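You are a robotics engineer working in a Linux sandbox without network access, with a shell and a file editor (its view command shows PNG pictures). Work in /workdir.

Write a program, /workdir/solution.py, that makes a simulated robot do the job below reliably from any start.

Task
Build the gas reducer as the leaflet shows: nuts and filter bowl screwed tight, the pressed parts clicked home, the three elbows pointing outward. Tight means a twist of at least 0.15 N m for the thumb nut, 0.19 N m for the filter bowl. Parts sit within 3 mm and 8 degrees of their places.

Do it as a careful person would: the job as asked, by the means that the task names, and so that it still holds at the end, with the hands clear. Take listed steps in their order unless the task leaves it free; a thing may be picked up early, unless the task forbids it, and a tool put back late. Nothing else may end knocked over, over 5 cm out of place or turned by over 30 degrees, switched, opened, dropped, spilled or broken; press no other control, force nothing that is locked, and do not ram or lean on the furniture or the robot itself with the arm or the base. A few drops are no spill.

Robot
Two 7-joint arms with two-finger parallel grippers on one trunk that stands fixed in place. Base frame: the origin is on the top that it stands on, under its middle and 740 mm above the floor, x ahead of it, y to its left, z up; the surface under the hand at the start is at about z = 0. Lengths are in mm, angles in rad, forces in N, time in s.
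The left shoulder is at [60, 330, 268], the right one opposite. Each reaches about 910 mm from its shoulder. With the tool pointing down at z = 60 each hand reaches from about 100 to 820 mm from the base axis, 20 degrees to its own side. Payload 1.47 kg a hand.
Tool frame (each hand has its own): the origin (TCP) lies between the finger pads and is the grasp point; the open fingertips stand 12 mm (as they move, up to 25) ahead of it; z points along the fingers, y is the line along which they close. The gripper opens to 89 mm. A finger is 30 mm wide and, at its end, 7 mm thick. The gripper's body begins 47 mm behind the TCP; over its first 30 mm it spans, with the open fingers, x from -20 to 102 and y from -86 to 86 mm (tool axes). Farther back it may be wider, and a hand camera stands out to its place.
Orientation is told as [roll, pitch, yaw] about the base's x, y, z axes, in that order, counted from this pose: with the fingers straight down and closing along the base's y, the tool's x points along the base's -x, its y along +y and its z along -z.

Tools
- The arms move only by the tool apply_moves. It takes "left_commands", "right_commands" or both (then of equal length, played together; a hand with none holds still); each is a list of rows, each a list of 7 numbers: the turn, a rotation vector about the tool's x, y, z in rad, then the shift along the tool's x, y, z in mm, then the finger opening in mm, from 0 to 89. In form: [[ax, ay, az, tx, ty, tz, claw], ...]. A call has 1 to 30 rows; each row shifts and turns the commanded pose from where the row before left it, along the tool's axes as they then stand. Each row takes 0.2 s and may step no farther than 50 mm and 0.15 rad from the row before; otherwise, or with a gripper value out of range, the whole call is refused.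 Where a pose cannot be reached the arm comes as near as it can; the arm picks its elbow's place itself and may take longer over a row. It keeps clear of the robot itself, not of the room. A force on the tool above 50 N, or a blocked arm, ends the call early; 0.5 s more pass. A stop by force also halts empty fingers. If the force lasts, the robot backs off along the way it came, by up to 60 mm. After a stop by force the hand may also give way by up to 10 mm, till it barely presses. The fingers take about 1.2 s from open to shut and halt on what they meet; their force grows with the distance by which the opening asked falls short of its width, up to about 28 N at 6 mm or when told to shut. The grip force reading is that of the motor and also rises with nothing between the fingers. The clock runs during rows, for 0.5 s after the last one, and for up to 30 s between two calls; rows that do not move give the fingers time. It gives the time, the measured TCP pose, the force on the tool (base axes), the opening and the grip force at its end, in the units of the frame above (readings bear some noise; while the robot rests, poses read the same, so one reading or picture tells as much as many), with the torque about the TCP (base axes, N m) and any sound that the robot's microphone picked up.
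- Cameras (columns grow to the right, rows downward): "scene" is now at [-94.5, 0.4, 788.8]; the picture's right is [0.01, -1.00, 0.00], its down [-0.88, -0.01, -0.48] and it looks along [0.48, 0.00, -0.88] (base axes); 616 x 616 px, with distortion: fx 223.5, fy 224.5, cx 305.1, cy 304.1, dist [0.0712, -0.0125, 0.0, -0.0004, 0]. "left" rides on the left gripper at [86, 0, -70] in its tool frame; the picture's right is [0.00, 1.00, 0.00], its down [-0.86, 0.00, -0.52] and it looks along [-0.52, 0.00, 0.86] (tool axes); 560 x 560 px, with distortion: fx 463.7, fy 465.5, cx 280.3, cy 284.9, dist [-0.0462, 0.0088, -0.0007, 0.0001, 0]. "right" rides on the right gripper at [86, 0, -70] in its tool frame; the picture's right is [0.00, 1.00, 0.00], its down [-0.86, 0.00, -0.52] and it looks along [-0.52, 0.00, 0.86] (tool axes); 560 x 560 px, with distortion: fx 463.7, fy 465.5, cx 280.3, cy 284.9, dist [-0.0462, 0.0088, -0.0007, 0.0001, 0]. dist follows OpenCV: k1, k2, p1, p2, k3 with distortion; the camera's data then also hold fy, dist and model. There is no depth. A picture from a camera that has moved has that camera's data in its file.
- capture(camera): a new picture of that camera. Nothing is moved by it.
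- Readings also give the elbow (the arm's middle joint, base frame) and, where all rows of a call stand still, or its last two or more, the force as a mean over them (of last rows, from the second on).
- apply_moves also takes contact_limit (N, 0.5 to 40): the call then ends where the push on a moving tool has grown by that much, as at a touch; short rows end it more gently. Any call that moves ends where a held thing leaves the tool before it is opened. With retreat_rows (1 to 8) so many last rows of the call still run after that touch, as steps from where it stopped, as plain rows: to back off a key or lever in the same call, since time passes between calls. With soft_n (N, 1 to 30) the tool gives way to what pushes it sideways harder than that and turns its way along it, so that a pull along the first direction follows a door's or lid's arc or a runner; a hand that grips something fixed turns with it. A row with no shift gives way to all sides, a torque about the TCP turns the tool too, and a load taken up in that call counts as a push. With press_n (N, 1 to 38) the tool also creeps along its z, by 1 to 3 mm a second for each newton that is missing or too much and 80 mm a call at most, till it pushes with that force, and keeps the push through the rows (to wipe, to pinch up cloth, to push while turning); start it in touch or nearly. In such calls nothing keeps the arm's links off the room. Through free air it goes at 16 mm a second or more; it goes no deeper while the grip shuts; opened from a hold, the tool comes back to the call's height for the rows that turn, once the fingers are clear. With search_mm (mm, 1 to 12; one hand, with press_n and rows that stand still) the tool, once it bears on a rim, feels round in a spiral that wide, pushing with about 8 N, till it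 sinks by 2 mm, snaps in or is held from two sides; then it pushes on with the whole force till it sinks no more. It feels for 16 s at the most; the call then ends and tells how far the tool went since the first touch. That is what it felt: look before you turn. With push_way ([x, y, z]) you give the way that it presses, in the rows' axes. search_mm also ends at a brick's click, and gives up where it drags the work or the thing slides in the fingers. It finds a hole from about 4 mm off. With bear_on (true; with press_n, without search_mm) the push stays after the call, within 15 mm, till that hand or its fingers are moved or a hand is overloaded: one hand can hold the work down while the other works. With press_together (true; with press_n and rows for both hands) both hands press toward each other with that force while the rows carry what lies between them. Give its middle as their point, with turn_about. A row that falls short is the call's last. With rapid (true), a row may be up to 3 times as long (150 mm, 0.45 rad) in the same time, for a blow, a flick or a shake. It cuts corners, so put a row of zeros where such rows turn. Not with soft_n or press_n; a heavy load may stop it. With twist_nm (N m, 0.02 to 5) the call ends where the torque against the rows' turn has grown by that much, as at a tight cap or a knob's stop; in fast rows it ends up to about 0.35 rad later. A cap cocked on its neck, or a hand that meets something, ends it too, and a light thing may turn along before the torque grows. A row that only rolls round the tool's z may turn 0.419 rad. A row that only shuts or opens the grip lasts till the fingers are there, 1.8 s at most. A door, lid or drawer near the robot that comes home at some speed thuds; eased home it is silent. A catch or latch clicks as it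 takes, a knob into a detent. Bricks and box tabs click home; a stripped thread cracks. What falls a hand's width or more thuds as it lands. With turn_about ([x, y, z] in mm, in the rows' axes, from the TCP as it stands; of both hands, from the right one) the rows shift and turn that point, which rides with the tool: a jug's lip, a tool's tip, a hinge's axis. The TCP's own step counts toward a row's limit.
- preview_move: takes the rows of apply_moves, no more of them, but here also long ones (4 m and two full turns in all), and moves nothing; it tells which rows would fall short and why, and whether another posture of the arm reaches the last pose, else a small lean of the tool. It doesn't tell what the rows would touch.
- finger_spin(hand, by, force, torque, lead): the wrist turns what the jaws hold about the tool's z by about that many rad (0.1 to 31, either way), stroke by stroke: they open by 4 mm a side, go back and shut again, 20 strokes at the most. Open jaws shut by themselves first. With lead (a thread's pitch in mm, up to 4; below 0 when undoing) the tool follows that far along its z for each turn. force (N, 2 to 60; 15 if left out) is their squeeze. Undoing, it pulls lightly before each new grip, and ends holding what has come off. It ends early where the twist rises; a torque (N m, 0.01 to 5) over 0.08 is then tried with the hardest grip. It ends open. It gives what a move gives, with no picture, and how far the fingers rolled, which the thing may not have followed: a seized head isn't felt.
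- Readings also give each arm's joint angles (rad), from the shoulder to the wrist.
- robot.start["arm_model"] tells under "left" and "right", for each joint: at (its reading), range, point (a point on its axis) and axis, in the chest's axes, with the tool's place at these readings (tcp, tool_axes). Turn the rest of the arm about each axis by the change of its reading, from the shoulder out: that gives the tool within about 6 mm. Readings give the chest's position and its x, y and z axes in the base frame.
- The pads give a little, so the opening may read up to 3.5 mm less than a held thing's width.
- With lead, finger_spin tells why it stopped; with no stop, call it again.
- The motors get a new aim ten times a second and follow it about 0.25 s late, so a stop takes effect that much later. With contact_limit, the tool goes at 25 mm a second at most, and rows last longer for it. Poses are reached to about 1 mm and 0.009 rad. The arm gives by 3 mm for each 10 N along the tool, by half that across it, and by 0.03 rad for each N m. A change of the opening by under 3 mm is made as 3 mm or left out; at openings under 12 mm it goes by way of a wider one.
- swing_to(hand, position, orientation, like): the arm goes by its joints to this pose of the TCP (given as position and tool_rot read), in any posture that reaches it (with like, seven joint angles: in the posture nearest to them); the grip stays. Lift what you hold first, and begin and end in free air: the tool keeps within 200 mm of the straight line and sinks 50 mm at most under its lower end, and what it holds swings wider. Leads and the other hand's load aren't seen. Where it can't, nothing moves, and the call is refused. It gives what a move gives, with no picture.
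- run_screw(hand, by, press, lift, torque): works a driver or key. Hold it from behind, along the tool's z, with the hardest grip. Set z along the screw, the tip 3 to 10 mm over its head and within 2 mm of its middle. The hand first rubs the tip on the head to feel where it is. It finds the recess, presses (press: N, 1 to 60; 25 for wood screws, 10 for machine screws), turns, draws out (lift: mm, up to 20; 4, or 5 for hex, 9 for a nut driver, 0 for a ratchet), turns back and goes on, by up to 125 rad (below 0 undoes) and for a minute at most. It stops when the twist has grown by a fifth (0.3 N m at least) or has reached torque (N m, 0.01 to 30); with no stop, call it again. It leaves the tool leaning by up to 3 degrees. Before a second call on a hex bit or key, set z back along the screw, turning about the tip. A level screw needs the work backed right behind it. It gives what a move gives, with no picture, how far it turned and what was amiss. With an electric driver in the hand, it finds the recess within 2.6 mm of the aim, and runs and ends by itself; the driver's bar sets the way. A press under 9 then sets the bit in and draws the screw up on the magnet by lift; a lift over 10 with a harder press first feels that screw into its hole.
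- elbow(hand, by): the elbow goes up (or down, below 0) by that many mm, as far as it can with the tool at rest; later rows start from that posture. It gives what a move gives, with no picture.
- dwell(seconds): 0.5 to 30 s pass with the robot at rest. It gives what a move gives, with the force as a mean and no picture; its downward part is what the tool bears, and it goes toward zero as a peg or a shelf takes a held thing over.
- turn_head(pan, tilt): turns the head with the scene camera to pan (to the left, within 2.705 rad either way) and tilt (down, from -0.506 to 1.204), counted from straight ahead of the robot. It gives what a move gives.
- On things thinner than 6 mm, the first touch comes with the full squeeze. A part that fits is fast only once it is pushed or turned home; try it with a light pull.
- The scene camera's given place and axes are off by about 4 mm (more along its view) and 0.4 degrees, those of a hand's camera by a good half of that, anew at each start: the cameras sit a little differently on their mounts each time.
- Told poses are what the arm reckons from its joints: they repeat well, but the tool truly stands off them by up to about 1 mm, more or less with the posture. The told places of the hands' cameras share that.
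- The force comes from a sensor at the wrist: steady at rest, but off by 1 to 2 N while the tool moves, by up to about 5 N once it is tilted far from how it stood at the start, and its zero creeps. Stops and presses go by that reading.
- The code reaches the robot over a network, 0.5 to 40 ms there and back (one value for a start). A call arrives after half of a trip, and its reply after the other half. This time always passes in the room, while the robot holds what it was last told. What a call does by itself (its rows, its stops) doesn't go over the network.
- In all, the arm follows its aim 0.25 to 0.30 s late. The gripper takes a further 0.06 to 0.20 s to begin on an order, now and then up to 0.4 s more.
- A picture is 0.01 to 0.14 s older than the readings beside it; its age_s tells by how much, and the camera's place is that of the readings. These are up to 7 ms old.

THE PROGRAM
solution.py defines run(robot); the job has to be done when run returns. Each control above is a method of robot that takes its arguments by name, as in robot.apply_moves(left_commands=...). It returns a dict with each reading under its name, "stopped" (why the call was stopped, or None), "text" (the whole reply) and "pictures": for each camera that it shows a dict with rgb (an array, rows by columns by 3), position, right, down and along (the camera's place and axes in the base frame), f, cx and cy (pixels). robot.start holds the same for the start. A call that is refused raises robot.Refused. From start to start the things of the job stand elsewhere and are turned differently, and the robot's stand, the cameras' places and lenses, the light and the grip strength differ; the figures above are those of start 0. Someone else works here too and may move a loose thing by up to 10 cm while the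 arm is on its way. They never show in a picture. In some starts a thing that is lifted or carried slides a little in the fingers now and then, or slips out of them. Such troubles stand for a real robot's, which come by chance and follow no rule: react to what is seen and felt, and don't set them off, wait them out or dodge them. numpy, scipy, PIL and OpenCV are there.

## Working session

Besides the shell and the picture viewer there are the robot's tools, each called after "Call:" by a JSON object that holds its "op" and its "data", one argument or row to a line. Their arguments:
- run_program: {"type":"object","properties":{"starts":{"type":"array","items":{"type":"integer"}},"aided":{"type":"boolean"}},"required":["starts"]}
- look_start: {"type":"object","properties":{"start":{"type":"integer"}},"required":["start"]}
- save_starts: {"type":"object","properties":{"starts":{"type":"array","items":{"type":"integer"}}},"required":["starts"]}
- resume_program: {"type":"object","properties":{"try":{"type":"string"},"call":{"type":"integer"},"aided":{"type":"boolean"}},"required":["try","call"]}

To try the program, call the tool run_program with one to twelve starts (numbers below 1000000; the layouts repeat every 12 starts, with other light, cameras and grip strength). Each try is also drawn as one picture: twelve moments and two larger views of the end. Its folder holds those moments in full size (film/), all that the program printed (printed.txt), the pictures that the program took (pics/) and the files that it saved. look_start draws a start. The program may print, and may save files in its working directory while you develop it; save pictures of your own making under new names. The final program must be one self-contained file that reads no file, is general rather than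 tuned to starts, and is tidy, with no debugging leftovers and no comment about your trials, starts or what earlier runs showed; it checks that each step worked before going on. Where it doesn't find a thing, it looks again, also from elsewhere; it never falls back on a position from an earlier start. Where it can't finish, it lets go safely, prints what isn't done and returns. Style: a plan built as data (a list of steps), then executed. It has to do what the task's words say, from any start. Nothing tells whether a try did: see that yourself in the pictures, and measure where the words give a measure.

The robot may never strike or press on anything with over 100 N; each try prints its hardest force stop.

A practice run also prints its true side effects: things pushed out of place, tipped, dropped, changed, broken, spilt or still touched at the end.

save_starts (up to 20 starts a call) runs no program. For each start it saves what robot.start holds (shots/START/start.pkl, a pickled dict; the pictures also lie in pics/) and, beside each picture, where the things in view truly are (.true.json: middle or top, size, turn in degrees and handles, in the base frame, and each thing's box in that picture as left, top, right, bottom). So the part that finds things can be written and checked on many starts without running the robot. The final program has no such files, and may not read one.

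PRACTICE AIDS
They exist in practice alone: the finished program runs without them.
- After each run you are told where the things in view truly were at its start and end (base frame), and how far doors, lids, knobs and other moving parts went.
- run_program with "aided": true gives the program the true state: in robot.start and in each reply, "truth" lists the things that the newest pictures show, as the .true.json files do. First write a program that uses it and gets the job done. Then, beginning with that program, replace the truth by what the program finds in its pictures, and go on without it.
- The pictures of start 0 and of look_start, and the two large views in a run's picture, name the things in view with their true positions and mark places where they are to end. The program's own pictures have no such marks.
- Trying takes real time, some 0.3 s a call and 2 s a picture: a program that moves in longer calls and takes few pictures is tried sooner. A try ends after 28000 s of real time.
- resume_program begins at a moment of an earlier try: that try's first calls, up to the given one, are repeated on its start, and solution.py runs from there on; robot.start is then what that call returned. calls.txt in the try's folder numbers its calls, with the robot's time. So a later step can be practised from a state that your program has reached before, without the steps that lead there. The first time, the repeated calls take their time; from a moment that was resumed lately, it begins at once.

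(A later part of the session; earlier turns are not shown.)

```bash
cd /workdir && cat dev/src/30_models.py dev/src/35_scan.py
```

```text
# ---------------------------------------------------------------- what stands on the table

# The body's frame: origin on the table under the middle of its rim, x toward the leaflet, y toward the filter.
STUDS = [(38.8, 38.8), (-38.8, -38.8), (-38.8, 38.8), (38.8, -38.8)]
INLET_PORT, SENSOR_PORT, GAS_PORT = (71.75, 18.8), (71.75, -17.0), (-71.7, 0.0)
WATER_PORTS = [(21.9, -79.6), (-21.9, -79.6)]
VALVE_SEAT, FORKS, FILTER_POST = (0.0, 16.9), (0.0, -12.0), (0.0, 87.4)
PLATE_TOP, PORT_TOP, RIM_TOP = 6.4, 40.8, 58.5

BODY = Shape(
    brick("blue", -91.5, 91.5, -111.4, 121.3, 0, PLATE_TOP),
    *(rod("grey", 8, PLATE_TOP, 12, x, y, drawn=False) for x in (-79, 79) for y in (-99, 109)),
    rod("grey", 44, PLATE_TOP, 29.5, drawn=False),
    lathe("grey", [(0, 30), (47.65, 30), (47.65, RIM_TOP), (38.2, RIM_TOP), (36.7, 57), (36.7, 53.75),
                   (30.7, 53.75), (30.7, 30.1), (0, 30.1)]),
    *(rod("grey", 10.35, PLATE_TOP, RIM_TOP, *stud) for stud in STUDS),
    *(rod("grey", 2.9, RIM_TOP, 72, *stud, bevel=1) for stud in STUDS),
    *(brick("grey", 7.05 * side, 12.9 * side, -19.9, -4.1, 30.1, 45.8, drawn=False) for side in (-1, 1)),
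    *(brick("grey", 7.05 * side, 12.9 * side, y, y + 3.4, 45.8, 52.6) for side in (-1, 1) for y in (-19.9, -7.5)),
    lathe("brass", [(11.85, 30.1), (11.85, 35.7), (7.7, 35.7), (6.45, 34.2), (6.45, 30.1)], *VALVE_SEAT),
    *(lathe("grey", [(11.15, 29), (11.15, PORT_TOP), (7.15, PORT_TOP), (5.85, 39.2), (5.85, 29)], *port)
      for port in (INLET_PORT, SENSOR_PORT, GAS_PORT, *WATER_PORTS)),
    *(brick("grey", *sides, PLATE_TOP, 29, drawn=False) for sides in
      ((-34.35, 34.35, -91.5, -35), (-83.2, -35, -12.7, 12.7), (35, 84.7, -30.9, 30.9), (-18.4, 18.4, 35, 87.4))),
    brick("brass", -8, 8, 107, 119, 10, 26, drawn=False),
    rod("grey", 20.95, PLATE_TOP, 32, *FILTER_POST),
    rod("brass", 14.6, 32, 37.8, *FILTER_POST, bevel=1),
    rod("grey", 3.75, 37.8, 75.5, *FILTER_POST, bevel=1.3),
    spacing=3)

BLOCK_TOP = 14.0
BLOCK_HOLES = [(25.8, 0), (-25.8, 0), (25.8, 57.3), (-25.8, 57.3), (-25.8, -57.3)]
BLOCK = Shape(brick("slate", -51.6, 51.6, -90, 90, 0, BLOCK_TOP),
              *(lathe("slate", [(8, BLOCK_TOP), (5.85, BLOCK_TOP), (5.85, 5)], *hole) for hole in BLOCK_HOLES),
              spacing=3)

LEAFLET = Shape(wedge("white", 0, 150, 210, 0, 262), spacing=7)

ARM_FOOT = Shape(rod("white", 66, 0, 15), rod("white", 52, 15, 200), rod("white", 95, 200, 330),
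                 brick("white", -95, 0, -25, 25, 0, 60), spacing=6)
# The robot keeps its hands out of these two: the room round each arm's foot, and round the other arm's shoulder.
FOOT_ZONE = Shape(*ARM_FOOT.pieces[::3], rod("white", 68, 100, 330),
                  lathe("white", [(52, 0), (64, 17), (71.5, 35), (73.5, 52), (73.5, 86), (70, 108), (62, 125)], 13, 0),
                  spacing=3)
SHOULDER_ZONE = Shape(lathe("white", [(68, 170), (112, 215), (112, 320), (68, 365)]), spacing=6)
ARM_LINK = Shape(lathe("white", [(80 * np.sin(a), -80 * np.cos(a)) for a in yaws(12)[:7]], sides=12), spacing=15)
HEAD_POLE = Shape(rod("grey", 51, 0, 60), rod("slate", 34, 60, 85), brick("slate", -35, 74, -27, 27, 85, 120),
                  rod("slate", 26, 0, 420).at(Pose((5, 0, 110), turn(EY * -0.35))), spacing=5)

ALONG_X, ALONG_Y = turn(EY * np.pi / 2), turn(EX * np.pi / 2)


def stem(colour):
    return lathe(colour, [(0, 0), (4.3, 0), (5.4, 1.1), (5.4, 9)])


def elbow(colour, barb):
    return Shape(stem(colour), rod(colour, 9.1, 9, 32.9, bevel=2.2),
                 rod(colour, barb, 6, 30.2, bevel=0.8).at(Pose((0, 0, 22.8), ALONG_X)))


@dataclass
class Pinch:
    """Where the pads may close on a part: round its middle, along way (or any way across a round part)."""
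    middle: tuple
    width: float
    depth: float  # how far the pads may reach past the middle
    way: tuple = None
    aside: float = 0.0  # how far from the pads' centre line the part is to sit
    squeeze: float = 8.0  # by how much the opening asked falls short of the width


@dataclass(eq=False)
class Kind:
    """A sort of part. Its frame is that of the assembly: z up, origin in the middle of the underside."""
    name: str
    shape: Shape
    pinches: list
    folds: int = 0  # how often it looks the same in one turn about z; 0 for a round part
    lies: bool = False  # whether it is likelier to lie than to stand
    reversible: bool = False  # whether either end may be up

    @cached_property
    def rests(self):
        """The turns in which it can lie on a table, one for each steady side."""
        planes = ConvexHull(self.shape.corners).equations
        centre = self.shape.weight_centre
        heights = -planes @ np.r_[centre, 1]
        feet = centre + planes[:, :3] * heights[:, None]
        steady = (np.c_[feet, np.ones(len(feet))] @ planes.T).max(1) < 0.01
        downs = []
        for down in planes[steady, :3][np.argsort(heights[steady])]:
            if self.folds != 1:
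                down = turn(EZ * (wrap(heading(down), 2 * np.pi / (self.folds or 1e6)) - heading(down))) @ down
            if all(angle_between(down, other) > 0.5 for other in downs) and not (self.reversible and down[2] > 0.5):
                downs.append(down)
        return [swing(down, -EZ) if down[2] < 0.9999 else DOWN for down in downs]

    def turned_over(self, pose):
        return pose.turned(pose.R[:, 0] * np.pi, pose(self.shape.middle))

    def usual(self, rest):
        return abs(rest[2, 2]) < 0.3 and abs(rest[2, 0]) < (0.5 if self.folds else 2) if self.lies else rest[2, 2] > 0.99


BUNG = Kind("inlet bung", Shape(stem("yellow"), rod("yellow", 8.75, 9, 24, bevel=1)),
            [Pinch((0, 0, 21), 17.5, 6.5, squeeze=17.5), Pinch((0, 0, 12), 24, 6, (0, 0, 1))], lies=True)
SENSOR = Kind("temperature sensor",
              Shape(stem("brass"), rod("brass", 8.6, 9, 15), rod("green", 7.8, 15, 34.8, bevel=1.2)),
              [Pinch((0, 0, 27), 15.6, 6.5), Pinch((0, 0, 17.4), 34.8, 6, (0, 0, 1))], lies=True)
PIN = Kind("valve pin", Shape(rod("black", 5.3, 0, 1.7), rod("brass", 5.85, 1.7, 14.3, bevel=0.8)),
           [Pinch((0, 0, 11), 11.7, 3.8), Pinch((0, 0, 11), 11.7, 3.8, aside=4.6)])
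LEVER = Kind("valve lever", Shape(brick("orange", -7.8, 35.8, -5.2, 5.2, 0, 7.45),
                                  rod("grey", 2.15, -13.6, 13.6).at(Pose((0, 0, 2.6), ALONG_Y))),
             [Pinch((24, 0, 4.5), 10.2, 3.3, (0, 1, 0)), Pinch((14.05, 0, 4.5), 43.9, 3.3, (1, 0, 0))], folds=1)
DIAPHRAGM = Kind("diaphragm", Shape(lathe("red", [(0, 0), (35.75, 0), (35.75, 2.2), (21.6, 2.2)]),
                                    rod("grey", 21.6, 2.2, 4), rod("grey", 8.35, 4, 22, bevel=1.5)),
                 [Pinch((0, 0, 15), 16.7, 7)])
SPRING = Kind("main spring", Shape(coil("blue", 9.3, 12.1, 29.7)), [Pinch((0, 0, 21), 24.3, 9)], reversible=True)
SPRING_SEAT = Kind("spring seat", Shape(rod("brass", 7.8, 0, 5), rod("brass", 12.4, 5, 14, bevel=1.1)),
                   [Pinch((0, 0, 10), 24.9, 4.5)])
COVER = Kind("cover", Shape(lathe("grey", [(0, 0), (46.8, 0), (46.8, 6.3), (31.7, 6.3), (18.6, 17), (18.6, 43),
                                           (17.6, 44), (0, 44)]), rod("brass", 6.8, 44, 53, bevel=1),
                            *(tube("grey", 3.45, 10.2, 0, 6.3, *stud) for stud in STUDS),
                            *(wedge("grey", -45, -18, 1.3, 6.3, 22).at(flat_pose(0, 0, 0, yaw)) for yaw in yaws(4))),
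             [Pinch((0, 0, 33), 37.4, 12, way) for way in ((1, 1, 0), (1, -1, 0))], folds=4)
NUT = Kind("thumb nut", Shape(lathe("brass", [(3.25, 6), (3.25, 0.9), (4.05, 0), (6.4, 0), (6.4, 3), (10, 3),
                                              (10, 12.25), (9.2, 13.2), (3.25, 13.2), (3.25, 6)])),
           [Pinch((0, 0, 9), 20.1, 4.8)])
CAP = Kind("adjuster cap", Shape(lathe("red", [(0, 9), (7.2, 9), (7.2, 0), (10.3, 0), (10.3, 11.9), (9, 13.2),
                                               (0, 13.2)])), [Pinch((0, 0, 8), 20.7, 5.5)])
ELEMENT = Kind("filter element", Shape(tube("steel", 4.6, 11.8, 0, 1.5), lathe("brass", [(11.5, 1.5), (11.5, 24.5)]),
                                       tube("steel", 4.6, 11.8, 24.5, 26)), [Pinch((0, 0, 18), 23.8, 8)], reversible=True)
MAGNET = Kind("ring magnet", Shape(tube("black", 4.6, 10.4, 0, 10)), [Pinch((0, 0, 6), 20.7, 4.3)], reversible=True)
BOWL = Kind("filter bowl", Shape(lathe("brass", [(0, 46), (15.2, 46), (15.2, 0), (18.75, 0), (18.75, 48.1),
                                                 (16.85, 50), (0, 50)])),
            [Pinch((0, 0, 37), 37.5, 12), Pinch((0, 0, 25), 50, 6, (0, 0, 1))], lies=True)
ELBOW_PINCHES = [Pinch((0, 0, 24), 18.2, 10, (0, 1, 0)), Pinch((10.55, 0, 23.5), 39.3, 7, (1, 0, 0)),
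                 Pinch((0, 0, 16.45), 32.9, 6, (0, 0, 1))]
GAS_ELBOW = Kind("gas elbow", elbow("brass", 5.35), ELBOW_PINCHES, folds=1, lies=True)
WATER_ELBOW = Kind("water elbow", elbow("black", 6.65), ELBOW_PINCHES, folds=1, lies=True)
KINDS = (BUNG, SENSOR, PIN, LEVER, DIAPHRAGM, SPRING, SPRING_SEAT, COVER, NUT, CAP, ELEMENT, MAGNET, BOWL,
         GAS_ELBOW, WATER_ELBOW)


# ---------------------------------------------------------------- finding things in a picture

@dataclass(eq=False)
class Part:
    kind: Kind
    pose: Pose
    odds: dict = field(default_factory=dict)  # how well each kind matches what was seen, 1 for the best
    whole: bool = True
    view: View = None

    @property
    def thing(self):
        return self.kind.shape, self.pose

    @property
    def middle(self):
        return self.pose(self.kind.shape.middle)

    def overlaps(self, other):
        return norm((self.middle - other.middle)[:2]) < 0.6 * (self.kind.shape.radius + other.kind.shape.radius)


def pieces_of(things):
    return [(piece, pose) for shape, pose in things for piece in shape.pieces]


def table_outline(view):
    """The corners of the wooden top."""
    grid = np.stack(np.meshgrid(np.arange(-300, 1100, 5), np.arange(-1200, 1200, 5), 0.0), -1)[:, :, 0]
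    wood = ndimage.binary_opening(view.sample(view.likeness("wood"), view.project(grid)) > 0.6, iterations=3)
    labels, count = ndimage.label(wood)
    if not count:
        return None
    largest = labels == np.bincount(labels[wood]).argmax()
    return cv2.boxPoints(cv2.minAreaRect(grid[largest][:, :2].astype(np.float32)))


def floor_under(point, fixtures):
    """The height of what a loose part at this point lies on."""
    for shape, pose in fixtures:
        ground = shape.pieces[0].corners.reshape(-1, 3)
        x, y, _ = pose.inv(point)
        if shape in (BODY, BLOCK) and (ground.min(0)[:2] < (x, y)).all() and ((x, y) < ground.max(0)[:2]).all():
            return float(ground[:, 2].max())
    return 0.0


def refit(kind, pose, views, reaches, others=(), rocking=0.0):
    """Fits a part that rests on something; with rocking it may also stand higher, lower or aslant."""
    spins = kind.folds or abs(pose.axis[2]) < 0.98
    freedom = (5, 5, rocking * 20, rocking, rocking, 0.2 if spins else 0)
    return fit(kind.shape, pose, views, freedom, reaches, others)


def other_way_up(kind, pose, views, freedom, others):
    """The part's pose turned over, provided that the pictures clearly favour it."""
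    fits = []
    for _ in range(4):
        fits.append(fit(kind.shape, pose, views, freedom, (8, 5, 3, 2), others))
        pose = kind.turned_over(fits[-1].pose)
    same, over = best_fit(fits[::2]), best_fit(fits[1::2])
    dbg('flip', round(same.score, 2), round(over.score, 2))
    return over.pose if over.score > max(same.score + 0.03, 0.45) else None


def shows_hollow(view, pose):
    """Whether what is taken for the bowl's closed end is so much darker than its wall that it must be the open one."""
    points, normals, _, _ = BOWL.shape.patches
    facing = (unit(pose.inv(view.pose.p) - points) * normals).sum(1) > 0.3
    radii, reds = np.linalg.norm(points[:, :2], axis=1), view.sample(view.soft, view.project(pose(points)))[:, 0]
    end, wall = reds[facing & (radii < 13) & (normals[:, 2] > 0.9)], reds[facing & (radii > 18)]
    return len(end) > 0 and len(wall) > 0 and np.percentile(end, 25) < 0.31 * np.median(wall)


class Scan:
    """A picture set against what is known to be in it; screens hide the table, fixtures may have parts on them."""

    def __init__(self, view, outline, screens, fixtures=()):
        self.view, self.fixtures = view, list(fixtures)
        self.open = self.on_table(outline) & ~view.covered(pieces_of([*screens, *view.fingers]), 6 if view.tool else 2)
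        self.open[[0, -1]] = self.open[:, [0, -1]] = False
        self.backdrop = view.likeness("wood")
        pieces = pieces_of(fixtures)
        for colour in {piece.colour for piece, _ in pieces}:
            there = view.covered([(piece, pose) for piece, pose in pieces if piece.colour == colour], 3)
            alike = ("grey", "black", "white", colour)
            self.backdrop = np.maximum(self.backdrop, there * np.minimum(sum(map(view.likeness, alike)), 1))
        self.gain, self.marks = map(lru_cache(maxsize=None), (self.gain, self.marks))

    def on_table(self, outline):
        columns, rows = (np.arange(1.5, size, 4) for size in self.view.size)
        points = self.view.on_level(np.stack(np.meshgrid(columns, rows), -1))[:, :2] - outline.mean(0)
        sides = np.diff(outline[:3], axis=0)
        inside = (np.abs(points @ unit(sides).T) < np.linalg.norm(sides, axis=1) / 2 - 12).all(1)
        return np.kron(inside.reshape(len(rows), -1), np.ones((4, 4), bool))

    def shows(self, points, margin=4):
        """Which points are in plain sight, with so many pixels to spare."""
        room = cv2.distanceTransform(self.open.astype(np.uint8), cv2.DIST_L2, 3)
        return (self.view.sample(room, self.view.project(points)) > margin) & self.view.sees(points, self.fixtures)

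    def gain(self, colour):
        """How much better this colour accounts for each pixel than what is known."""
        return (0.8 * self.view.likeness(colour) + 0.2 - self.backdrop) * self.open

    def marks(self, colour):
        """Like gain, but grey counts on the coloured fixtures too, and a dark colour wherever it stands out."""
        view = self.view
        known = view.covered([entry for entry in pieces_of(self.fixtures) if entry[0].colour == colour], 3)
        if colour in ("black", "blue"):
            lightness = TINT_LEAST[0] + view.tints[0] * TINT_SPREAD[0] / 3
            around = np.minimum(ndimage.grey_closing(lightness, int(30 * view.focal[0] / view.pose.p[2])), -0.3)
            strange = np.clip((around - lightness) / 0.45, 0, 1) * (~known | (colour == "blue"))
        else:
            strange = ~known * (1 - view.likeness("slate"))
        return np.float32(np.maximum(self.gain(colour), (1.8 * view.likeness(colour) * strange - 0.8
                                                         - view.likeness("wood")) * self.open))

    def placings(self, shape, turns, near, reach, floor=0.0):
        """For each turn of the shape: the area that it accounts for at best within reach, and its pose there."""
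        view = self.view
        points, normals, colours, _ = shape.patches
        centre, eye = view.project(near[None])[0], view.pose.p
        cell = shape.spacing * 1.3
        step = cell * view.focal[0] / view.pose.inv(vec(*near[:2], shape.half[2]))[2]
        half, slide = int(shape.radius * 1.5 / cell) + 1, int(reach / cell) + 1
        offsets = np.arange(-half - slide, half + slide + 1) * step
        grid = np.stack(np.meshgrid(offsets, offsets), -1) + centre
        gains = [sum(view.sample(self.gain(colour), grid + np.multiply(shift, step)) / 4
                     for shift in itertools.product((-0.25, 0.25), repeat=2)) for colour in shape.palette]
        for R in turns:
            height = shape.resting(R, near, floor)(shape.middle)[2]
            pose = shape.resting(R, eye + (near - eye) * (height - eye[2]) / (near[2] - eye[2]), floor)
            facing = ((pose.inv(eye) - points) * normals).sum(1) > 0
            local = (view.pose.inv @ pose)(points[facing])
            order = np.argsort(-local[:, 2])
            i, j = np.clip(((view.pixels(local[order]) - centre) / step).round().astype(int) + half, 0, 2 * half).T
            stamp = np.full((2 * half + 1,) * 2, -1)
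            stamp[j, i] = colours[facing][order]
            areas = sum(cv2.matchTemplate(gain, np.float32(stamp == k), cv2.TM_CCORR) for k, gain in enumerate(gains))
            _, area, _, place = cv2.minMaxLoc(areas)
            middle = view.on_level(centre + np.subtract(place, slide) * step, height)[0]
            yield area * cell ** 2, shape.resting(R, middle, floor)

    def worth(self, shape, pose, gain=None):
        """The area that the shape accounts for in this pose, and the area that it shows."""
        gain = gain or self.gain
        points, normals, colours, areas = shape.patches
        areas = areas * (unit(pose.inv(self.view.pose.p) - points) * normals).sum(1)
        shown = areas > 0
        shown[shown] = self.view.sees(pose(points[shown]), [(shape, pose), *self.fixtures])
        pixels = self.view.project(pose(points[shown]))
        gains = sum(self.view.sample(gain(name), pixels) * (colours[shown] == k) for k, name in enumerate(shape.palette))
        return float(gains @ areas[shown]), float(areas[shown].sum())

    def locate(self, shape, places):
        """The fit of a large thing that stands roughly square to the robot and near one of the places."""
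        turns = [turn(EZ * yaw) for yaw in np.linspace(-0.6, 0.6, 13)]
        hits = [max(self.placings(shape, turns[::3], place, 110), key=first) for place in places]
        fits = []
        for _, pose in sorted(hits, key=first)[-6:]:
            area, pose = max(self.placings(shape, turns, pose(shape.middle), 40), key=first)
            found = fit(shape, pose, [self.view], (15, 15, 0, 0, 0, 0.1), (5, 3, 2))
            fits.append((area * found.score ** 2, found))
        return max(fits, key=first)[1]

    def identify(self, blob, kinds):
        """The part that best accounts for a patch of pixels, if any does."""
        view = self.view
        pixels = np.argwhere(blob)[:, ::-1]
        near = view.on_level(pixels.mean(0), 10)[0]
        floor = floor_under(near, self.fixtures)
        scale = view.focal[0] / view.pose.inv(near)[2]
        area, reach = len(pixels) / scale ** 2, np.ptp(pixels, axis=0).max() / scale / 2 + 6
        hits = []
        for kind in kinds:
            alike = np.max([self.gain(colour)[blob] for colour in kind.shape.palette], 0).mean()
            if alike < 0.33 or kind.shape.radius ** 2 > 6 * area:
                continue
            for rest in kind.rests:
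                headings = yaws(24)
                if abs(rest[2, 2]) > 0.99:
                    headings = headings / kind.folds if kind.folds else [0]
                turns = [turn(EZ * yaw) @ rest for yaw in headings]
                usual = kind.usual(rest)
                found = sorted(self.placings(kind.shape, turns, near, reach, floor), key=first, reverse=True)
                other_way = [hit for hit in found if norm(rotvec(hit[1].R.T @ found[0][1].R)) > 2.5]
                hits += [(worth * (1 if usual else 0.88), kind, pose, usual) for worth, pose in found[:1] + other_way[:1]]
        hits.sort(key=first, reverse=True)
        fits = []
        for rough, kind, pose, usual in hits[:8]:
            if rough > max(0.72 * hits[0][0], 25):
                found = refit(kind, pose, [view], (2 + 2 * scale, 2 + scale, 2), self.fixtures)
                worth, shown = self.worth(kind.shape, found.pose)
                if worth > 0.3 * shown and found.score > 0.25:
                    fits.append((worth * (0.3 + found.score) * (1 if usual else 0.88), kind, found.pose))
        if not fits:
            return None
        best, kind, pose = max(fits, key=first)
        if kind is BOWL and shows_hollow(view, pose):
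            pose = refit(kind, kind.turned_over(pose), [view], (2 + scale, 2), self.fixtures).pose
        odds = {other: worth / best for worth, other, _ in sorted(fits, key=first)}
        return Part(kind, pose, odds, bool(self.open[ndimage.binary_dilation(blob, iterations=4)].all()))

    def parts(self, kinds):
        colours = {colour for kind in kinds for colour in kind.shape.palette}
        strange = cv2.GaussianBlur(np.max([self.gain(colour) for colour in colours], 0), (0, 0), 1.2)
        left, found = strange > 0.3, []
        least = 25 * (self.view.focal[0] / self.view.pose.p[2]) ** 2
        for _ in range(30):
            labels, count = ndimage.label(left)
            sizes = np.bincount(labels[left], minlength=1)
            if sizes.max() < least:
                break
            blob = labels == sizes.argmax()
            part = self.identify(blob, kinds)
            taken = self.view.covered(pieces_of([part.thing]), 3) if part else blob
            if part and (taken & blob).any():
                found.append(part)
                for colour in colours:
                    self.gain(colour)[taken] = 0
            left &= ~(taken if (taken & blob).any() else blob)
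        return found


def any_turns(kind):
    """Turns, evenly spread, that cover every way in which the part can lean."""
    tilts = [turn(EZ * yaw) @ turn(EY * lean) for lean in np.linspace(0, np.pi, 9)
             for yaw in yaws(max(1, round(16 * np.sin(lean))))]
    spins = yaws(16)[:16 // kind.folds if kind.folds else 1]
    return [R @ turn(EZ * spin) for R in tilts for spin in spins if R[2, 2] > -0.1 or not kind.reversible]


def fit_any_way(kind, centre, views, marks, others):
    """The fit of a part that lies near the centre; marks holds each view's map for each of the part's colours."""
    shape = kind.shape
    stride = len(shape.patches[0]) // 250 + 1
    points, normals, colours, areas = (array[::stride] for array in shape.patches)
    places = centre + np.array(list(itertools.product(np.linspace(-0.35, 0.35, 5), repeat=3))) * shape.radius
    pixels, hits = [view.project(places) for view in views], []
    for R in any_turns(kind):
        worth = np.zeros(len(places))
        for view, maps, there in zip(views, marks, pixels):
            shown = areas * (normals @ R.T @ unit(view.pose.p - centre))
            front = shown > 0
            stamp = view.project(centre + (points[front] - shape.weight_centre) @ R.T) - view.project(centre)
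            x, y = np.clip((there[:, None] + stamp).round(), 0, view.size - 1).astype(int).transpose(2, 0, 1)
            worth += maps[colours[front], y, x] @ shown[front]
        hits.append((worth.max(), Pose(places[worth.argmax()] - R @ shape.weight_centre, R)))
    freedom = np.repeat((shape.radius / 5, 0.2), 3)
    reaches = [reach for reach in (20, 11, 6, 3, 2) if reach < max(7, 0.4 * shape.radius)]
    fits = [fit(shape, pose, views, freedom, reaches, others) for _, pose in sorted(hits, key=first)[-24:]]
    poses = [found.pose for found in sorted(fits, key=lambda found: found.score)[-3:]]
    poses += [kind.turned_over(pose) for pose in poses if not kind.reversible]
    return best_fit(fit(shape, pose, views, freedom, (5, 3, 2, 2), others) for pose in poses)


def perches(shape, fixtures, centre, reach):
    """Where within reach of the centre the shape's middle may be when it lies on the table or on a fixture."""
    steps = np.arange(-reach, reach, 4)
    tops = [np.array(list(itertools.product(steps + centre[0], steps + centre[1], [0])))]
    tops = np.vstack(tops + [pose(stand.patches[0][stand.patches[1][:, 2] > 0.5]) for stand, pose in fixtures])
    tops = tops[np.linalg.norm((tops - centre)[:, :2], axis=1) < reach]
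    cells = np.vstack([tops + EZ * height for height in (shape.half.min(), shape.half.max())])
    return np.unique((cells / 4).round(), axis=0) * 4


def find_fallen(kind, scans, cells):
    """The best fit, in pictures from several sides, of a part that lies in any way at one of the cells."""
    shape, fixtures, views = kind.shape, scans[0].fixtures, [scan.view for scan in scans]
    marks = [np.array([scan.marks(colour) for colour in shape.palette]) for scan in scans]
    votes, voters = np.zeros((2, len(cells)))
    for view, maps in zip(views, marks):
        blurred = cv2.GaussianBlur(maps.max(0), (0, 0), 0.2 * shape.radius * view.focal[0] / view.pose.p[2])
        seen = view.sees(cells, fixtures)
        votes, voters = votes + seen * view.sample(blurred, view.project(cells)), voters + seen
    votes, fits = votes / (voters + 1), [Fit(Pose(), 0.0, 0.0)]
    while len(fits) < 7 and votes.max(initial=0) > 0.2 and fits[-1].score < 0.68:
        centre = cells[votes.argmax()]
        votes[np.linalg.norm(cells - centre, axis=1) < min(shape.radius, 25)] = 0
        found = fit_any_way(kind, centre, views, marks, fixtures)
        worth, shown = np.mean([scan.worth(shape, found.pose, scan.marks) for scan in scans], 0)
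        fits.append(found if shown > 0.05 * shape.patches[3].sum() and worth > 0.2 * shown else fits[0])
        dbg('fallen', centre, found.pose(shape.middle), found.pose.R[2], round(found.score, 2), round(shown / shape.patches[3].sum(), 3), round(worth / max(shown, 1), 2))
    return best_fit(fits)
```

```bash
cd /workdir && cat dev/src/40_motion.py dev/src/45_plan.py
```

```text
# ---------------------------------------------------------------- the hand and what it must not meet

TRAVEL_HEIGHT = 62.0  # over the tallest loose part, wherever it may have been put


class Trouble(Exception):
    """A step did not go as meant; it may be tried again."""


def tip_reach(opening):
    """How far the fingertips stand ahead of the TCP."""
    return float(np.sqrt(55.0 ** 2 - (opening / 2 - 9) ** 2) - 30.0)


@lru_cache(maxsize=64)
def hand_balls(opening):
    """Balls (x, y, z, radius) in the tool frame that outline the hand."""
    tip, half = tip_reach(opening), opening / 2
    balls = []
    for side in (-1, 1):
        balls += [(x, side * (half + 3.3), tip - back, 3.4)
                  for x in np.linspace(-11.8, 11.8, 7) for back in (3.2, 7, 12, 19, 27, 36)]
        balls += [(x, side * (half + 9.8), tip - back, 3.3) for x in (-7, 0, 7) for back in (12, 17, 23, 30, 37)]
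        balls += [(x, side * (half + 11), tip - 47, 7) for x in (-9, 0, 9)]
        balls += [(0, side * (half + out), tip - back, 9) for out, back in ((24, 61), (40, 71), (32, 86))]
    balls += [(0, y, z, r) for z, r, wide in ((-70, 24, 29), (-95, 31, 22), (-125, 38, 10)) for y in (-wide, 0, wide)]
    balls += [(-44, y, z, 15) for y in (-7, 7) for z in (-92, -110)]
    balls += [(95, 0, -85, 20), (72, 0, -102, 12), (52, 0, -115, 12)]
    balls += [(0, 0, -160, 46), (0, 0, -200, 51), (0, 0, -242, 54)]
    return np.array(balls, float)


def placed(balls, *poses):
    return np.vstack([np.c_[pose(balls[:, :3]), balls[:, 3]] for pose in poses])


def clearance(balls, things, enough=20.0):
    """The least gap between the balls and any of the (shape, pose) pairs, counted up to enough."""
    gap = enough
    for shape, pose in things:
        local = (balls[:, :3] - pose.p) @ pose.R
        near = (np.abs(local - shape.middle) - shape.half).max(1) < balls[:, 3] + gap
        if near.any():
            distances, _ = shape.tree.query(local[near], distance_upper_bound=balls[near, 3].max() + gap)
            gap = min(gap, float((distances - balls[near, 3]).min()))
    return gap


def lowest(balls):
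    return float((balls[:, 2] - balls[:, 3]).min())


# ---------------------------------------------------------------- arms

def straight(a, b, step=45.0, angle=0.14):
    """Poses from a (left out) to b, each within one row of the one before."""
    about = rotvec(a.R.T @ b.R)
    count = int(max(1, np.ceil(norm(b.p - a.p) / step), np.ceil(norm(about) / angle)))
    return [Pose(a.p + (b.p - a.p) * t, a.R @ turn(about * t)) for t in np.arange(1, count + 1) / count]


def through(poses, **limits):
    return [pose for a, b in zip(poses, poses[1:]) for pose in straight(a, b, **limits)]


class Chain:
    """The arm's kinematics. Like the arm itself, it follows a path with the least joint motion."""

    def __init__(self, model, chest):
        self.zero = np.array(model["at"], float)
        self.range = np.array(model["range"], float)
        self.points = chest(model["point"])
        self.axes = unit(np.array(model["axis"], float) @ chest.R.T)
        self.tool = chest @ Pose(model["tcp"], np.array(model["tool_axes"]).T)
        self.foot = self.points[0] * (1, 1, 0)
        self.neighbour = SHOULDER_ZONE, Pose(self.foot * (1, -1, 0))

    def forward(self, q):
        R, t = np.eye(3), np.zeros(3)
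        points, axes = np.empty((7, 3)), np.empty((7, 3))
        for i in range(7):
            points[i], axes[i] = R @ self.points[i] + t, R @ self.axes[i]
            R = R @ turn(self.axes[i] * (q[i] - self.zero[i]))
            t = points[i] - R @ self.points[i]
        return Pose(t, R) @ self.tool, points, axes

    def solve(self, q, goal, tidy=0):
        """Joints near q that reach the goal; for the first tidy rounds the elbow is also drawn upright."""
        for i in range(tidy + 12):
            tool, points, axes = self.forward(q)
            error = np.r_[(goal.p - tool.p) / 1000, cv2.Rodrigues(goal.R @ tool.R.T)[0].ravel()]
            if i >= tidy and norm(error) < 3e-4:
                return q
            J = np.r_[np.cross(axes, tool.p - points).T / 1000, axes.T]
            wish = -0.3 * q * (0, 0, 1, 0, 0, 0, 0) * (i < tidy)
            step = wish + J.T @ np.linalg.solve(J @ J.T + 1e-5 * np.eye(6), error - J @ wish)
            q = q + step * min(1.0, 0.5 / max(norm(step), 1e-9))
        return None

    def slack(self, q):
        """How far the joints are from their limits, the arm from stretched, and the wrist from over the shoulder."""
        wrist = self.forward(q)[1][5] - self.foot
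        return min(*(q - self.range[:, 0]), *(self.range[:, 1] - q), q[3] - 0.45, (norm(wrist[:2]) - 100) / 300)

    @staticmethod
    def sprawl(q):
        """How far the elbow lies over to one side, from 0 for upright to 1 for level."""
        return abs(np.sin(q[1]) * np.sin(q[2]))

    def follow(self, q, poses):
        """The joints along a path, or None where it runs into a limit."""
        track, least = [], min(0.04, self.slack(q) - 0.005)
        for pose in poses:
            before, q = q, self.solve(q, pose)
            if q is None or np.abs(q - before).max() > 0.7 or self.slack(q) < least:
                return None
            track.append(q)
        return track

    def keeps_clear(self, track, things):
        balls = []
        for q in track:
            elbow, wrist, flange = self.forward(q)[1][[3, 5, 6]]
            balls += [(*point, 72) for point in np.linspace(elbow, wrist, 5)] + [(*flange, 55)]
        return lowest(np.array(balls)) > 15 and clearance(np.array(balls), things, 6) > 5

    def upright(self, pose):
        """The joints that give the pose with the elbow up, if any do."""
        q = vec(heading(pose((0, 0, -190)) - self.foot), 0.2, 0, 2.0, 0, 1.0, self.polar(pose)[5] - np.pi)
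        q[[0, 6]] *= self.axes[0, 2], -self.axes[0, 2]
        return self.solve(q, pose, tidy=8)

    def reaches(self, pose, things):
        out = pose((0, 0, -190)) - self.foot
        if not 150 < norm(out[:2]) < 730 or clearance(placed(hand_balls(50), pose), [self.neighbour], 3) < 2:
            return False
        q = self.upright(pose)
        return q is not None and self.slack(q) > 0.06 and self.keeps_clear([q], things)

    def polar(self, pose):
        """Radius, bearing and height about the arm's foot; then the tool's lean and roll from that bearing."""
        out = pose.p - self.foot
        bearing = heading(out)
        R = turn(-EZ * bearing) @ pose.R
        lean = swing(-EZ, R[:, 2])
        roll = Pose(R=lean.T @ R).yaw % (2 * np.pi)
        return vec(norm(out[:2]), bearing, out[2], *rotvec(lean)[:2], roll)

    def from_polar(self, values):
        radius, bearing, height, lean_x, lean_y, roll = values
        B = turn(EZ * bearing)
        return Pose(self.foot + B @ vec(radius, 0, height), B @ turn((lean_x, lean_y, 0)) @ attitude(roll))

    def crowding(self, poses):
        """By how much the hand comes nearer to the other arm or to the head's pole than the robot likes."""
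        palms = np.array([pose((15, 0, -90))[:2] for pose in poses])
        posts = ((self.foot[:2] * (1, -1), 215), (np.zeros(2), 150))
        return np.array([max(0.0, room - np.linalg.norm(palms - post, axis=1).min()) for post, room in posts])

    def arcs(self, start, goal, laps):
        """Ways round the arm's foot from start to goal, the low and short ones first."""
        a, b = self.polar(start), self.polar(goal)
        b[5] += 2 * np.pi * laps
        courses = [[a, b]]
        for rise in (0, 50, 110, 200):
            over_a, over_b = a.copy(), b.copy()
            over_a[2] = over_b[2] = max(a[2], b[2]) + rise
            ring = [np.r_[340, over_a[1:]], np.r_[340, over_b[1:]]]
            courses += [[a, over_a, over_b, b], [a, *ring, b], [a, over_a, *ring, over_b, b]]
        for stations in courses:
            poses = [start]
            for u, v in zip(stations, stations[1:]):
                d = v - u
                length = norm((d[0], d[1] * max(u[0], v[0]), d[2]))
                count = int(np.ceil(max(length / 44, norm((d[3], d[4], d[5] + d[1])) / 0.125) - 0.01))
                poses += [self.from_polar(u + d * (i + 1) / count) for i in range(count)]
            yield through(poses) or [goal]


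class Arm:
    def __init__(self, robot, side):
        self.robot, self.side = robot, side
        start = robot.start
        chest = Pose(start["chest position"], np.array(start["chest axes"]).T)
        self.chain = Chain(start["arm_model"][side], chest)
        self.sign = float(np.sign(self.chain.foot[1]))
        self.mount = Mount()
        self.load = None  # the part in the fingers, with its pose in the tool frame
        self.clicks = 0
        self.trail = []  # the last way travelled
        self.note(start)
        self.unloaded = self.force  # the force reading before the last touch
        self.claw = min(89.0, self.width)

    def note(self, reply):
        def read(name):
            return np.array(reply[f"{self.side}_{name}"], float)
        self.pose = Pose(read("position"), Rotation.from_euler("xyz", read("tool_rot")).as_matrix() @ DOWN)
        self.q, self.force, self.width = read("joint angles"), read("wrist_force"), float(read("grip_width"))
        self.aim = self.pose  # the commanded pose, from which rows count
        self.clicks += any(sound in reply["text"].partition("heard:")[2].partition("\n")[0] for sound in ("snap", "click"))
        if "left the tool" in (reply.get("stopped") or ""):
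            self.load = None
        return reply

    def rows(self, poses):
        steps = [a.inv @ b for a, b in zip([self.aim] + poses, poses)]
        return [[*map(float, rotvec(step.R)), *map(float, step.p), float(self.claw)] for step in steps]

    def send(self, rows, **options):
        for i in range(0, len(rows), 30):
            aim, batch = self.aim, rows[i:i + 30]
            for row in batch:
                aim = aim @ Pose(row[3:6], turn(row[:3]))
            reply = self.note(self.robot.apply_moves(**{f"{self.side}_commands": batch}, **options))
            if reply["stopped"] or "out of reach" in reply["text"]:
                break
            if np.any([row[:6] for row in batch[-2:]]):
                self.aim = aim
        return reply

    def still(self, count):
        return [[0.0] * 6 + [float(self.claw)]] * count

    def line(self, goal, step=45.0, rest=0, **options):
        return self.send(self.rows(straight(self.aim, goal, step)) + self.still(rest), **options)

    def rise(self, by, rest=0):
        return self.line(self.aim.raised(by), step=15, rest=rest)

    def feel(self, goal):
        """Creeps toward the goal and tells whether a touch stopped it."""
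        self.unloaded = self.force
        return bool(self.line(goal, step=1.2, contact_limit=3)["stopped"])

    def push(self, force):
        """Presses down. The arm gives outward under load, so the push is aimed a little toward its foot."""
        way = unit(0.3 * unit((self.chain.foot - self.pose.p) * (1, 1, 0)) - EZ)
        return self.send(self.still(8), press_n=force, push_way=(way @ self.pose.R).tolist())

    def relax(self):
        """Gives way till the tool bears no more than it did before the touch."""
        for _ in range(6):
            if norm(self.force - self.unloaded) > 1.6:
                self.line(self.aim.shifted((self.force - self.unloaded) * (0.2, 0.2, 0.36)), rest=3)

    def grip(self, opening):
        self.claw = float(np.clip(opening, 0, 89))
        return self.send(self.still(3))

    def look(self):
        picture = self.robot.capture(camera=self.side)["pictures"][self.side]
        return View(picture, self.mount, self.pose, self.width)

    def links(self, with_hand=True):
        """The arm as a row of (shape, pose) pairs."""
        joints = np.vstack([self.chain.forward(self.q)[1][[1, 2, 3, 5, 6]], self.pose((0, 0, -60))])
        joints = joints if with_hand else joints[:3]
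        points = np.r_[joints, spread(joints[:-1], joints[1:], 60)[0]]
        return [(ARM_FOOT, Pose(self.chain.foot))] + [(ARM_LINK, Pose(point)) for point in points]

    def outline(self):
        balls = np.vstack([hand_balls(opening) for opening in {round(self.width), round(max(self.width, self.claw))}])
        return np.r_[balls, placed(self.load.kind.shape.balls, self.load.pose)] if self.load else balls

    def permits(self, *legs):
        """Asks the robot whether it would keep clear of itself on these legs of a path."""
        legs = [leg for leg in legs if leg]
        stride = sum(map(len, legs)) // (30 - len(legs)) + 1
        poses = [pose for leg in legs for pose in leg[::-stride][::-1]]
        try:
            reply = self.robot.preview_move(**{f"{self.side}_commands": self.rows(poses)})
        except self.robot.Refused:
            return False
        return "fall short" not in reply["text"]

    def routes(self, goal, things, then=(), start=None, outline=None):
        """Clear ways to the goal, each with its straight sequel through the poses in then and the last joints."""
        pose, q = start or (self.aim, self.q)
        outline = self.outline() if outline is None else outline
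        ends, things = placed(outline, pose, goal), [*things, self.chain.neighbour]
        room, height = clearance(ends, things, 16) - 1.5, min(lowest(ends) - 2, TRAVEL_HEIGHT)
        onward, crowding = through([goal, *then]), self.chain.crowding([pose, goal]) + 4
        roll = self.chain.polar(goal)[5] - self.chain.polar(pose)[5]
        for laps in (0, -np.sign(roll)):
            for path in self.chain.arcs(pose, goal, laps):
                if (self.chain.crowding(path) > crowding).any():
                    continue
                swept = placed(outline, *through([pose] + path, step=14))
                if lowest(swept) < height or clearance(swept, things, room + 0.1) < room:
                    continue
                track = self.chain.follow(q, path + onward)
                if track and self.chain.keeps_clear(track[::-2], things):
                    yield path, onward, track[-1]
                elif laps:
                    break

    def route(self, goal, things, then=(), tries=12):
        ways = itertools.islice(self.routes(goal, things, then), tries)
        return next((path for path, onward, _ in ways if self.permits(path, onward)), None)

    def travel(self, path, rest=2):
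        self.trail = [self.aim] + path
        reply = self.send(self.rows(path) + self.still(rest))
        if reply["stopped"]:
            raise Trouble(f"the {self.side} arm was stopped: {reply['stopped']}")
        if norm(self.pose.p - path[-1].p) > 12 or norm(rotvec(self.pose.R.T @ path[-1].R)) > 0.08:
            raise Trouble(f"the {self.side} arm fell short")

    def way_back(self, things):
        """The end of the last way travelled, backward, as far as it is clear."""
        if not self.trail:
            return []
        here = int(np.argmin([norm(pose.p - self.aim.p) + 200 * norm(pose.R - self.aim.R) for pose in self.trail]))
        lift, outline = max(0.0, self.aim.p[2] - self.trail[here].p[2]), self.outline()
        path, self.trail = through([self.aim] + [pose.raised(lift) for pose in self.trail[here::-1][:10]]), []
        return list(itertools.takewhile(lambda pose: clearance(placed(outline, pose), things) > 10
                                        and lowest(placed(outline, pose)) > TRAVEL_HEIGHT - 10, path))

    @property
    def drift(self):
        """How far the shoulder's joints have strayed from the posture with the elbow up."""
        like = self.chain.upright(self.pose)
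        return 0.0 if like is None else np.abs(like - self.q)[:3].max()

    def tidy_elbow(self):
        like = self.chain.upright(self.pose)
        if self.drift < 0.8 or self.chain.slack(like) < 0.05:
            return
        angles = Rotation.from_matrix(self.pose.R @ DOWN).as_euler("xyz")
        try:
            self.note(self.robot.swing_to(hand=self.side, position=self.pose.p.tolist(),
                                          orientation=angles.tolist(), like=like.tolist()))
        except self.robot.Refused:
            pass


# ---------------------------------------------------------------- the plan

@dataclass(eq=False)
class Step:
    """A part, its place on the body and what is done to it once it is set in. Heights are those of its underside."""
    kind: Kind
    place: tuple
    mouth: float  # where it first meets its guide on the way down
    seat: float  # where it is home
    proud: float = 0.0  # how far above its seat it stands when it is only set in
    snug: bool = False  # whether it has to be pushed even so far
    leeway: float = 1.3  # how much too high it may be felt without a search for the way in
    then: tuple = ()
    yaw: float = 0.0
    pitch: float = 0.0
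    torque: float = 0.0

    def at(self, height, yaw=0.0):
        return flat_pose(*self.place, height, self.yaw + yaw)

    def admits(self, pose):
        """Whether a part in this pose is set in as it should be."""
        off, folds = pose.p - self.at(self.seat).p, 0 if "point" in self.then else self.kind.folds
        twist = abs(wrap(pose.yaw - self.yaw, 2 * np.pi / folds)) * self.kind.shape.radius if folds else 0
        return (norm(off[:2]) < 2.5 and -3 < off[2] < self.proud + 2.8 + 2 * self.snug and twist < 3
                and pose.axis[2] > np.cos(0.12))


ATTEMPTS = 6  # at each step
TORQUE_MARGIN = 1.5
UPRIGHT_ONLY = (PIN, COVER, NUT, CAP)  # set in with the fingers straight down
IN_PORT = dict(mouth=PORT_TOP, seat=PORT_TOP - 9, proud=1.5)

PLAN = [
    Step(BUNG, INLET_PORT, **IN_PORT, snug=True, then=("press",)),
    Step(SENSOR, SENSOR_PORT, **IN_PORT, then=("press",)),
    Step(PIN, VALVE_SEAT, mouth=35.7, seat=30.1),
    Step(LEVER, FORKS, mouth=52.2, seat=45.4, yaw=np.pi / 2),
    Step(DIAPHRAGM, (0, 0), mouth=RIM_TOP, seat=53.75),
    Step(SPRING, (0, 0), mouth=75.75, seat=57.75),
    Step(SPRING_SEAT, (0, 0), mouth=87.45, seat=82.45),
    Step(COVER, (0, 0), mouth=72.0, seat=59.2),
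    *(Step(NUT, stud, mouth=72.0, seat=65.5, proud=5.8, leeway=-3, then=("screw",), pitch=1.0, torque=0.15)
      for stud in STUDS),
    Step(CAP, (0, 0), mouth=112.2, seat=103.1, proud=1.7, then=("press",)),
    Step(ELEMENT, FILTER_POST, mouth=75.5, seat=37.8),
    Step(MAGNET, FILTER_POST, mouth=75.5, seat=63.8),
    Step(BOWL, FILTER_POST, mouth=37.8, seat=32.0, proud=4.3, leeway=4, then=("screw",), pitch=1.5, torque=0.19),
    Step(GAS_ELBOW, GAS_PORT, **IN_PORT, then=("point", "press"), yaw=np.pi),
    *(Step(WATER_ELBOW, port, **IN_PORT, then=("point", "press"), yaw=-np.pi / 2) for port in WATER_PORTS),
]
```

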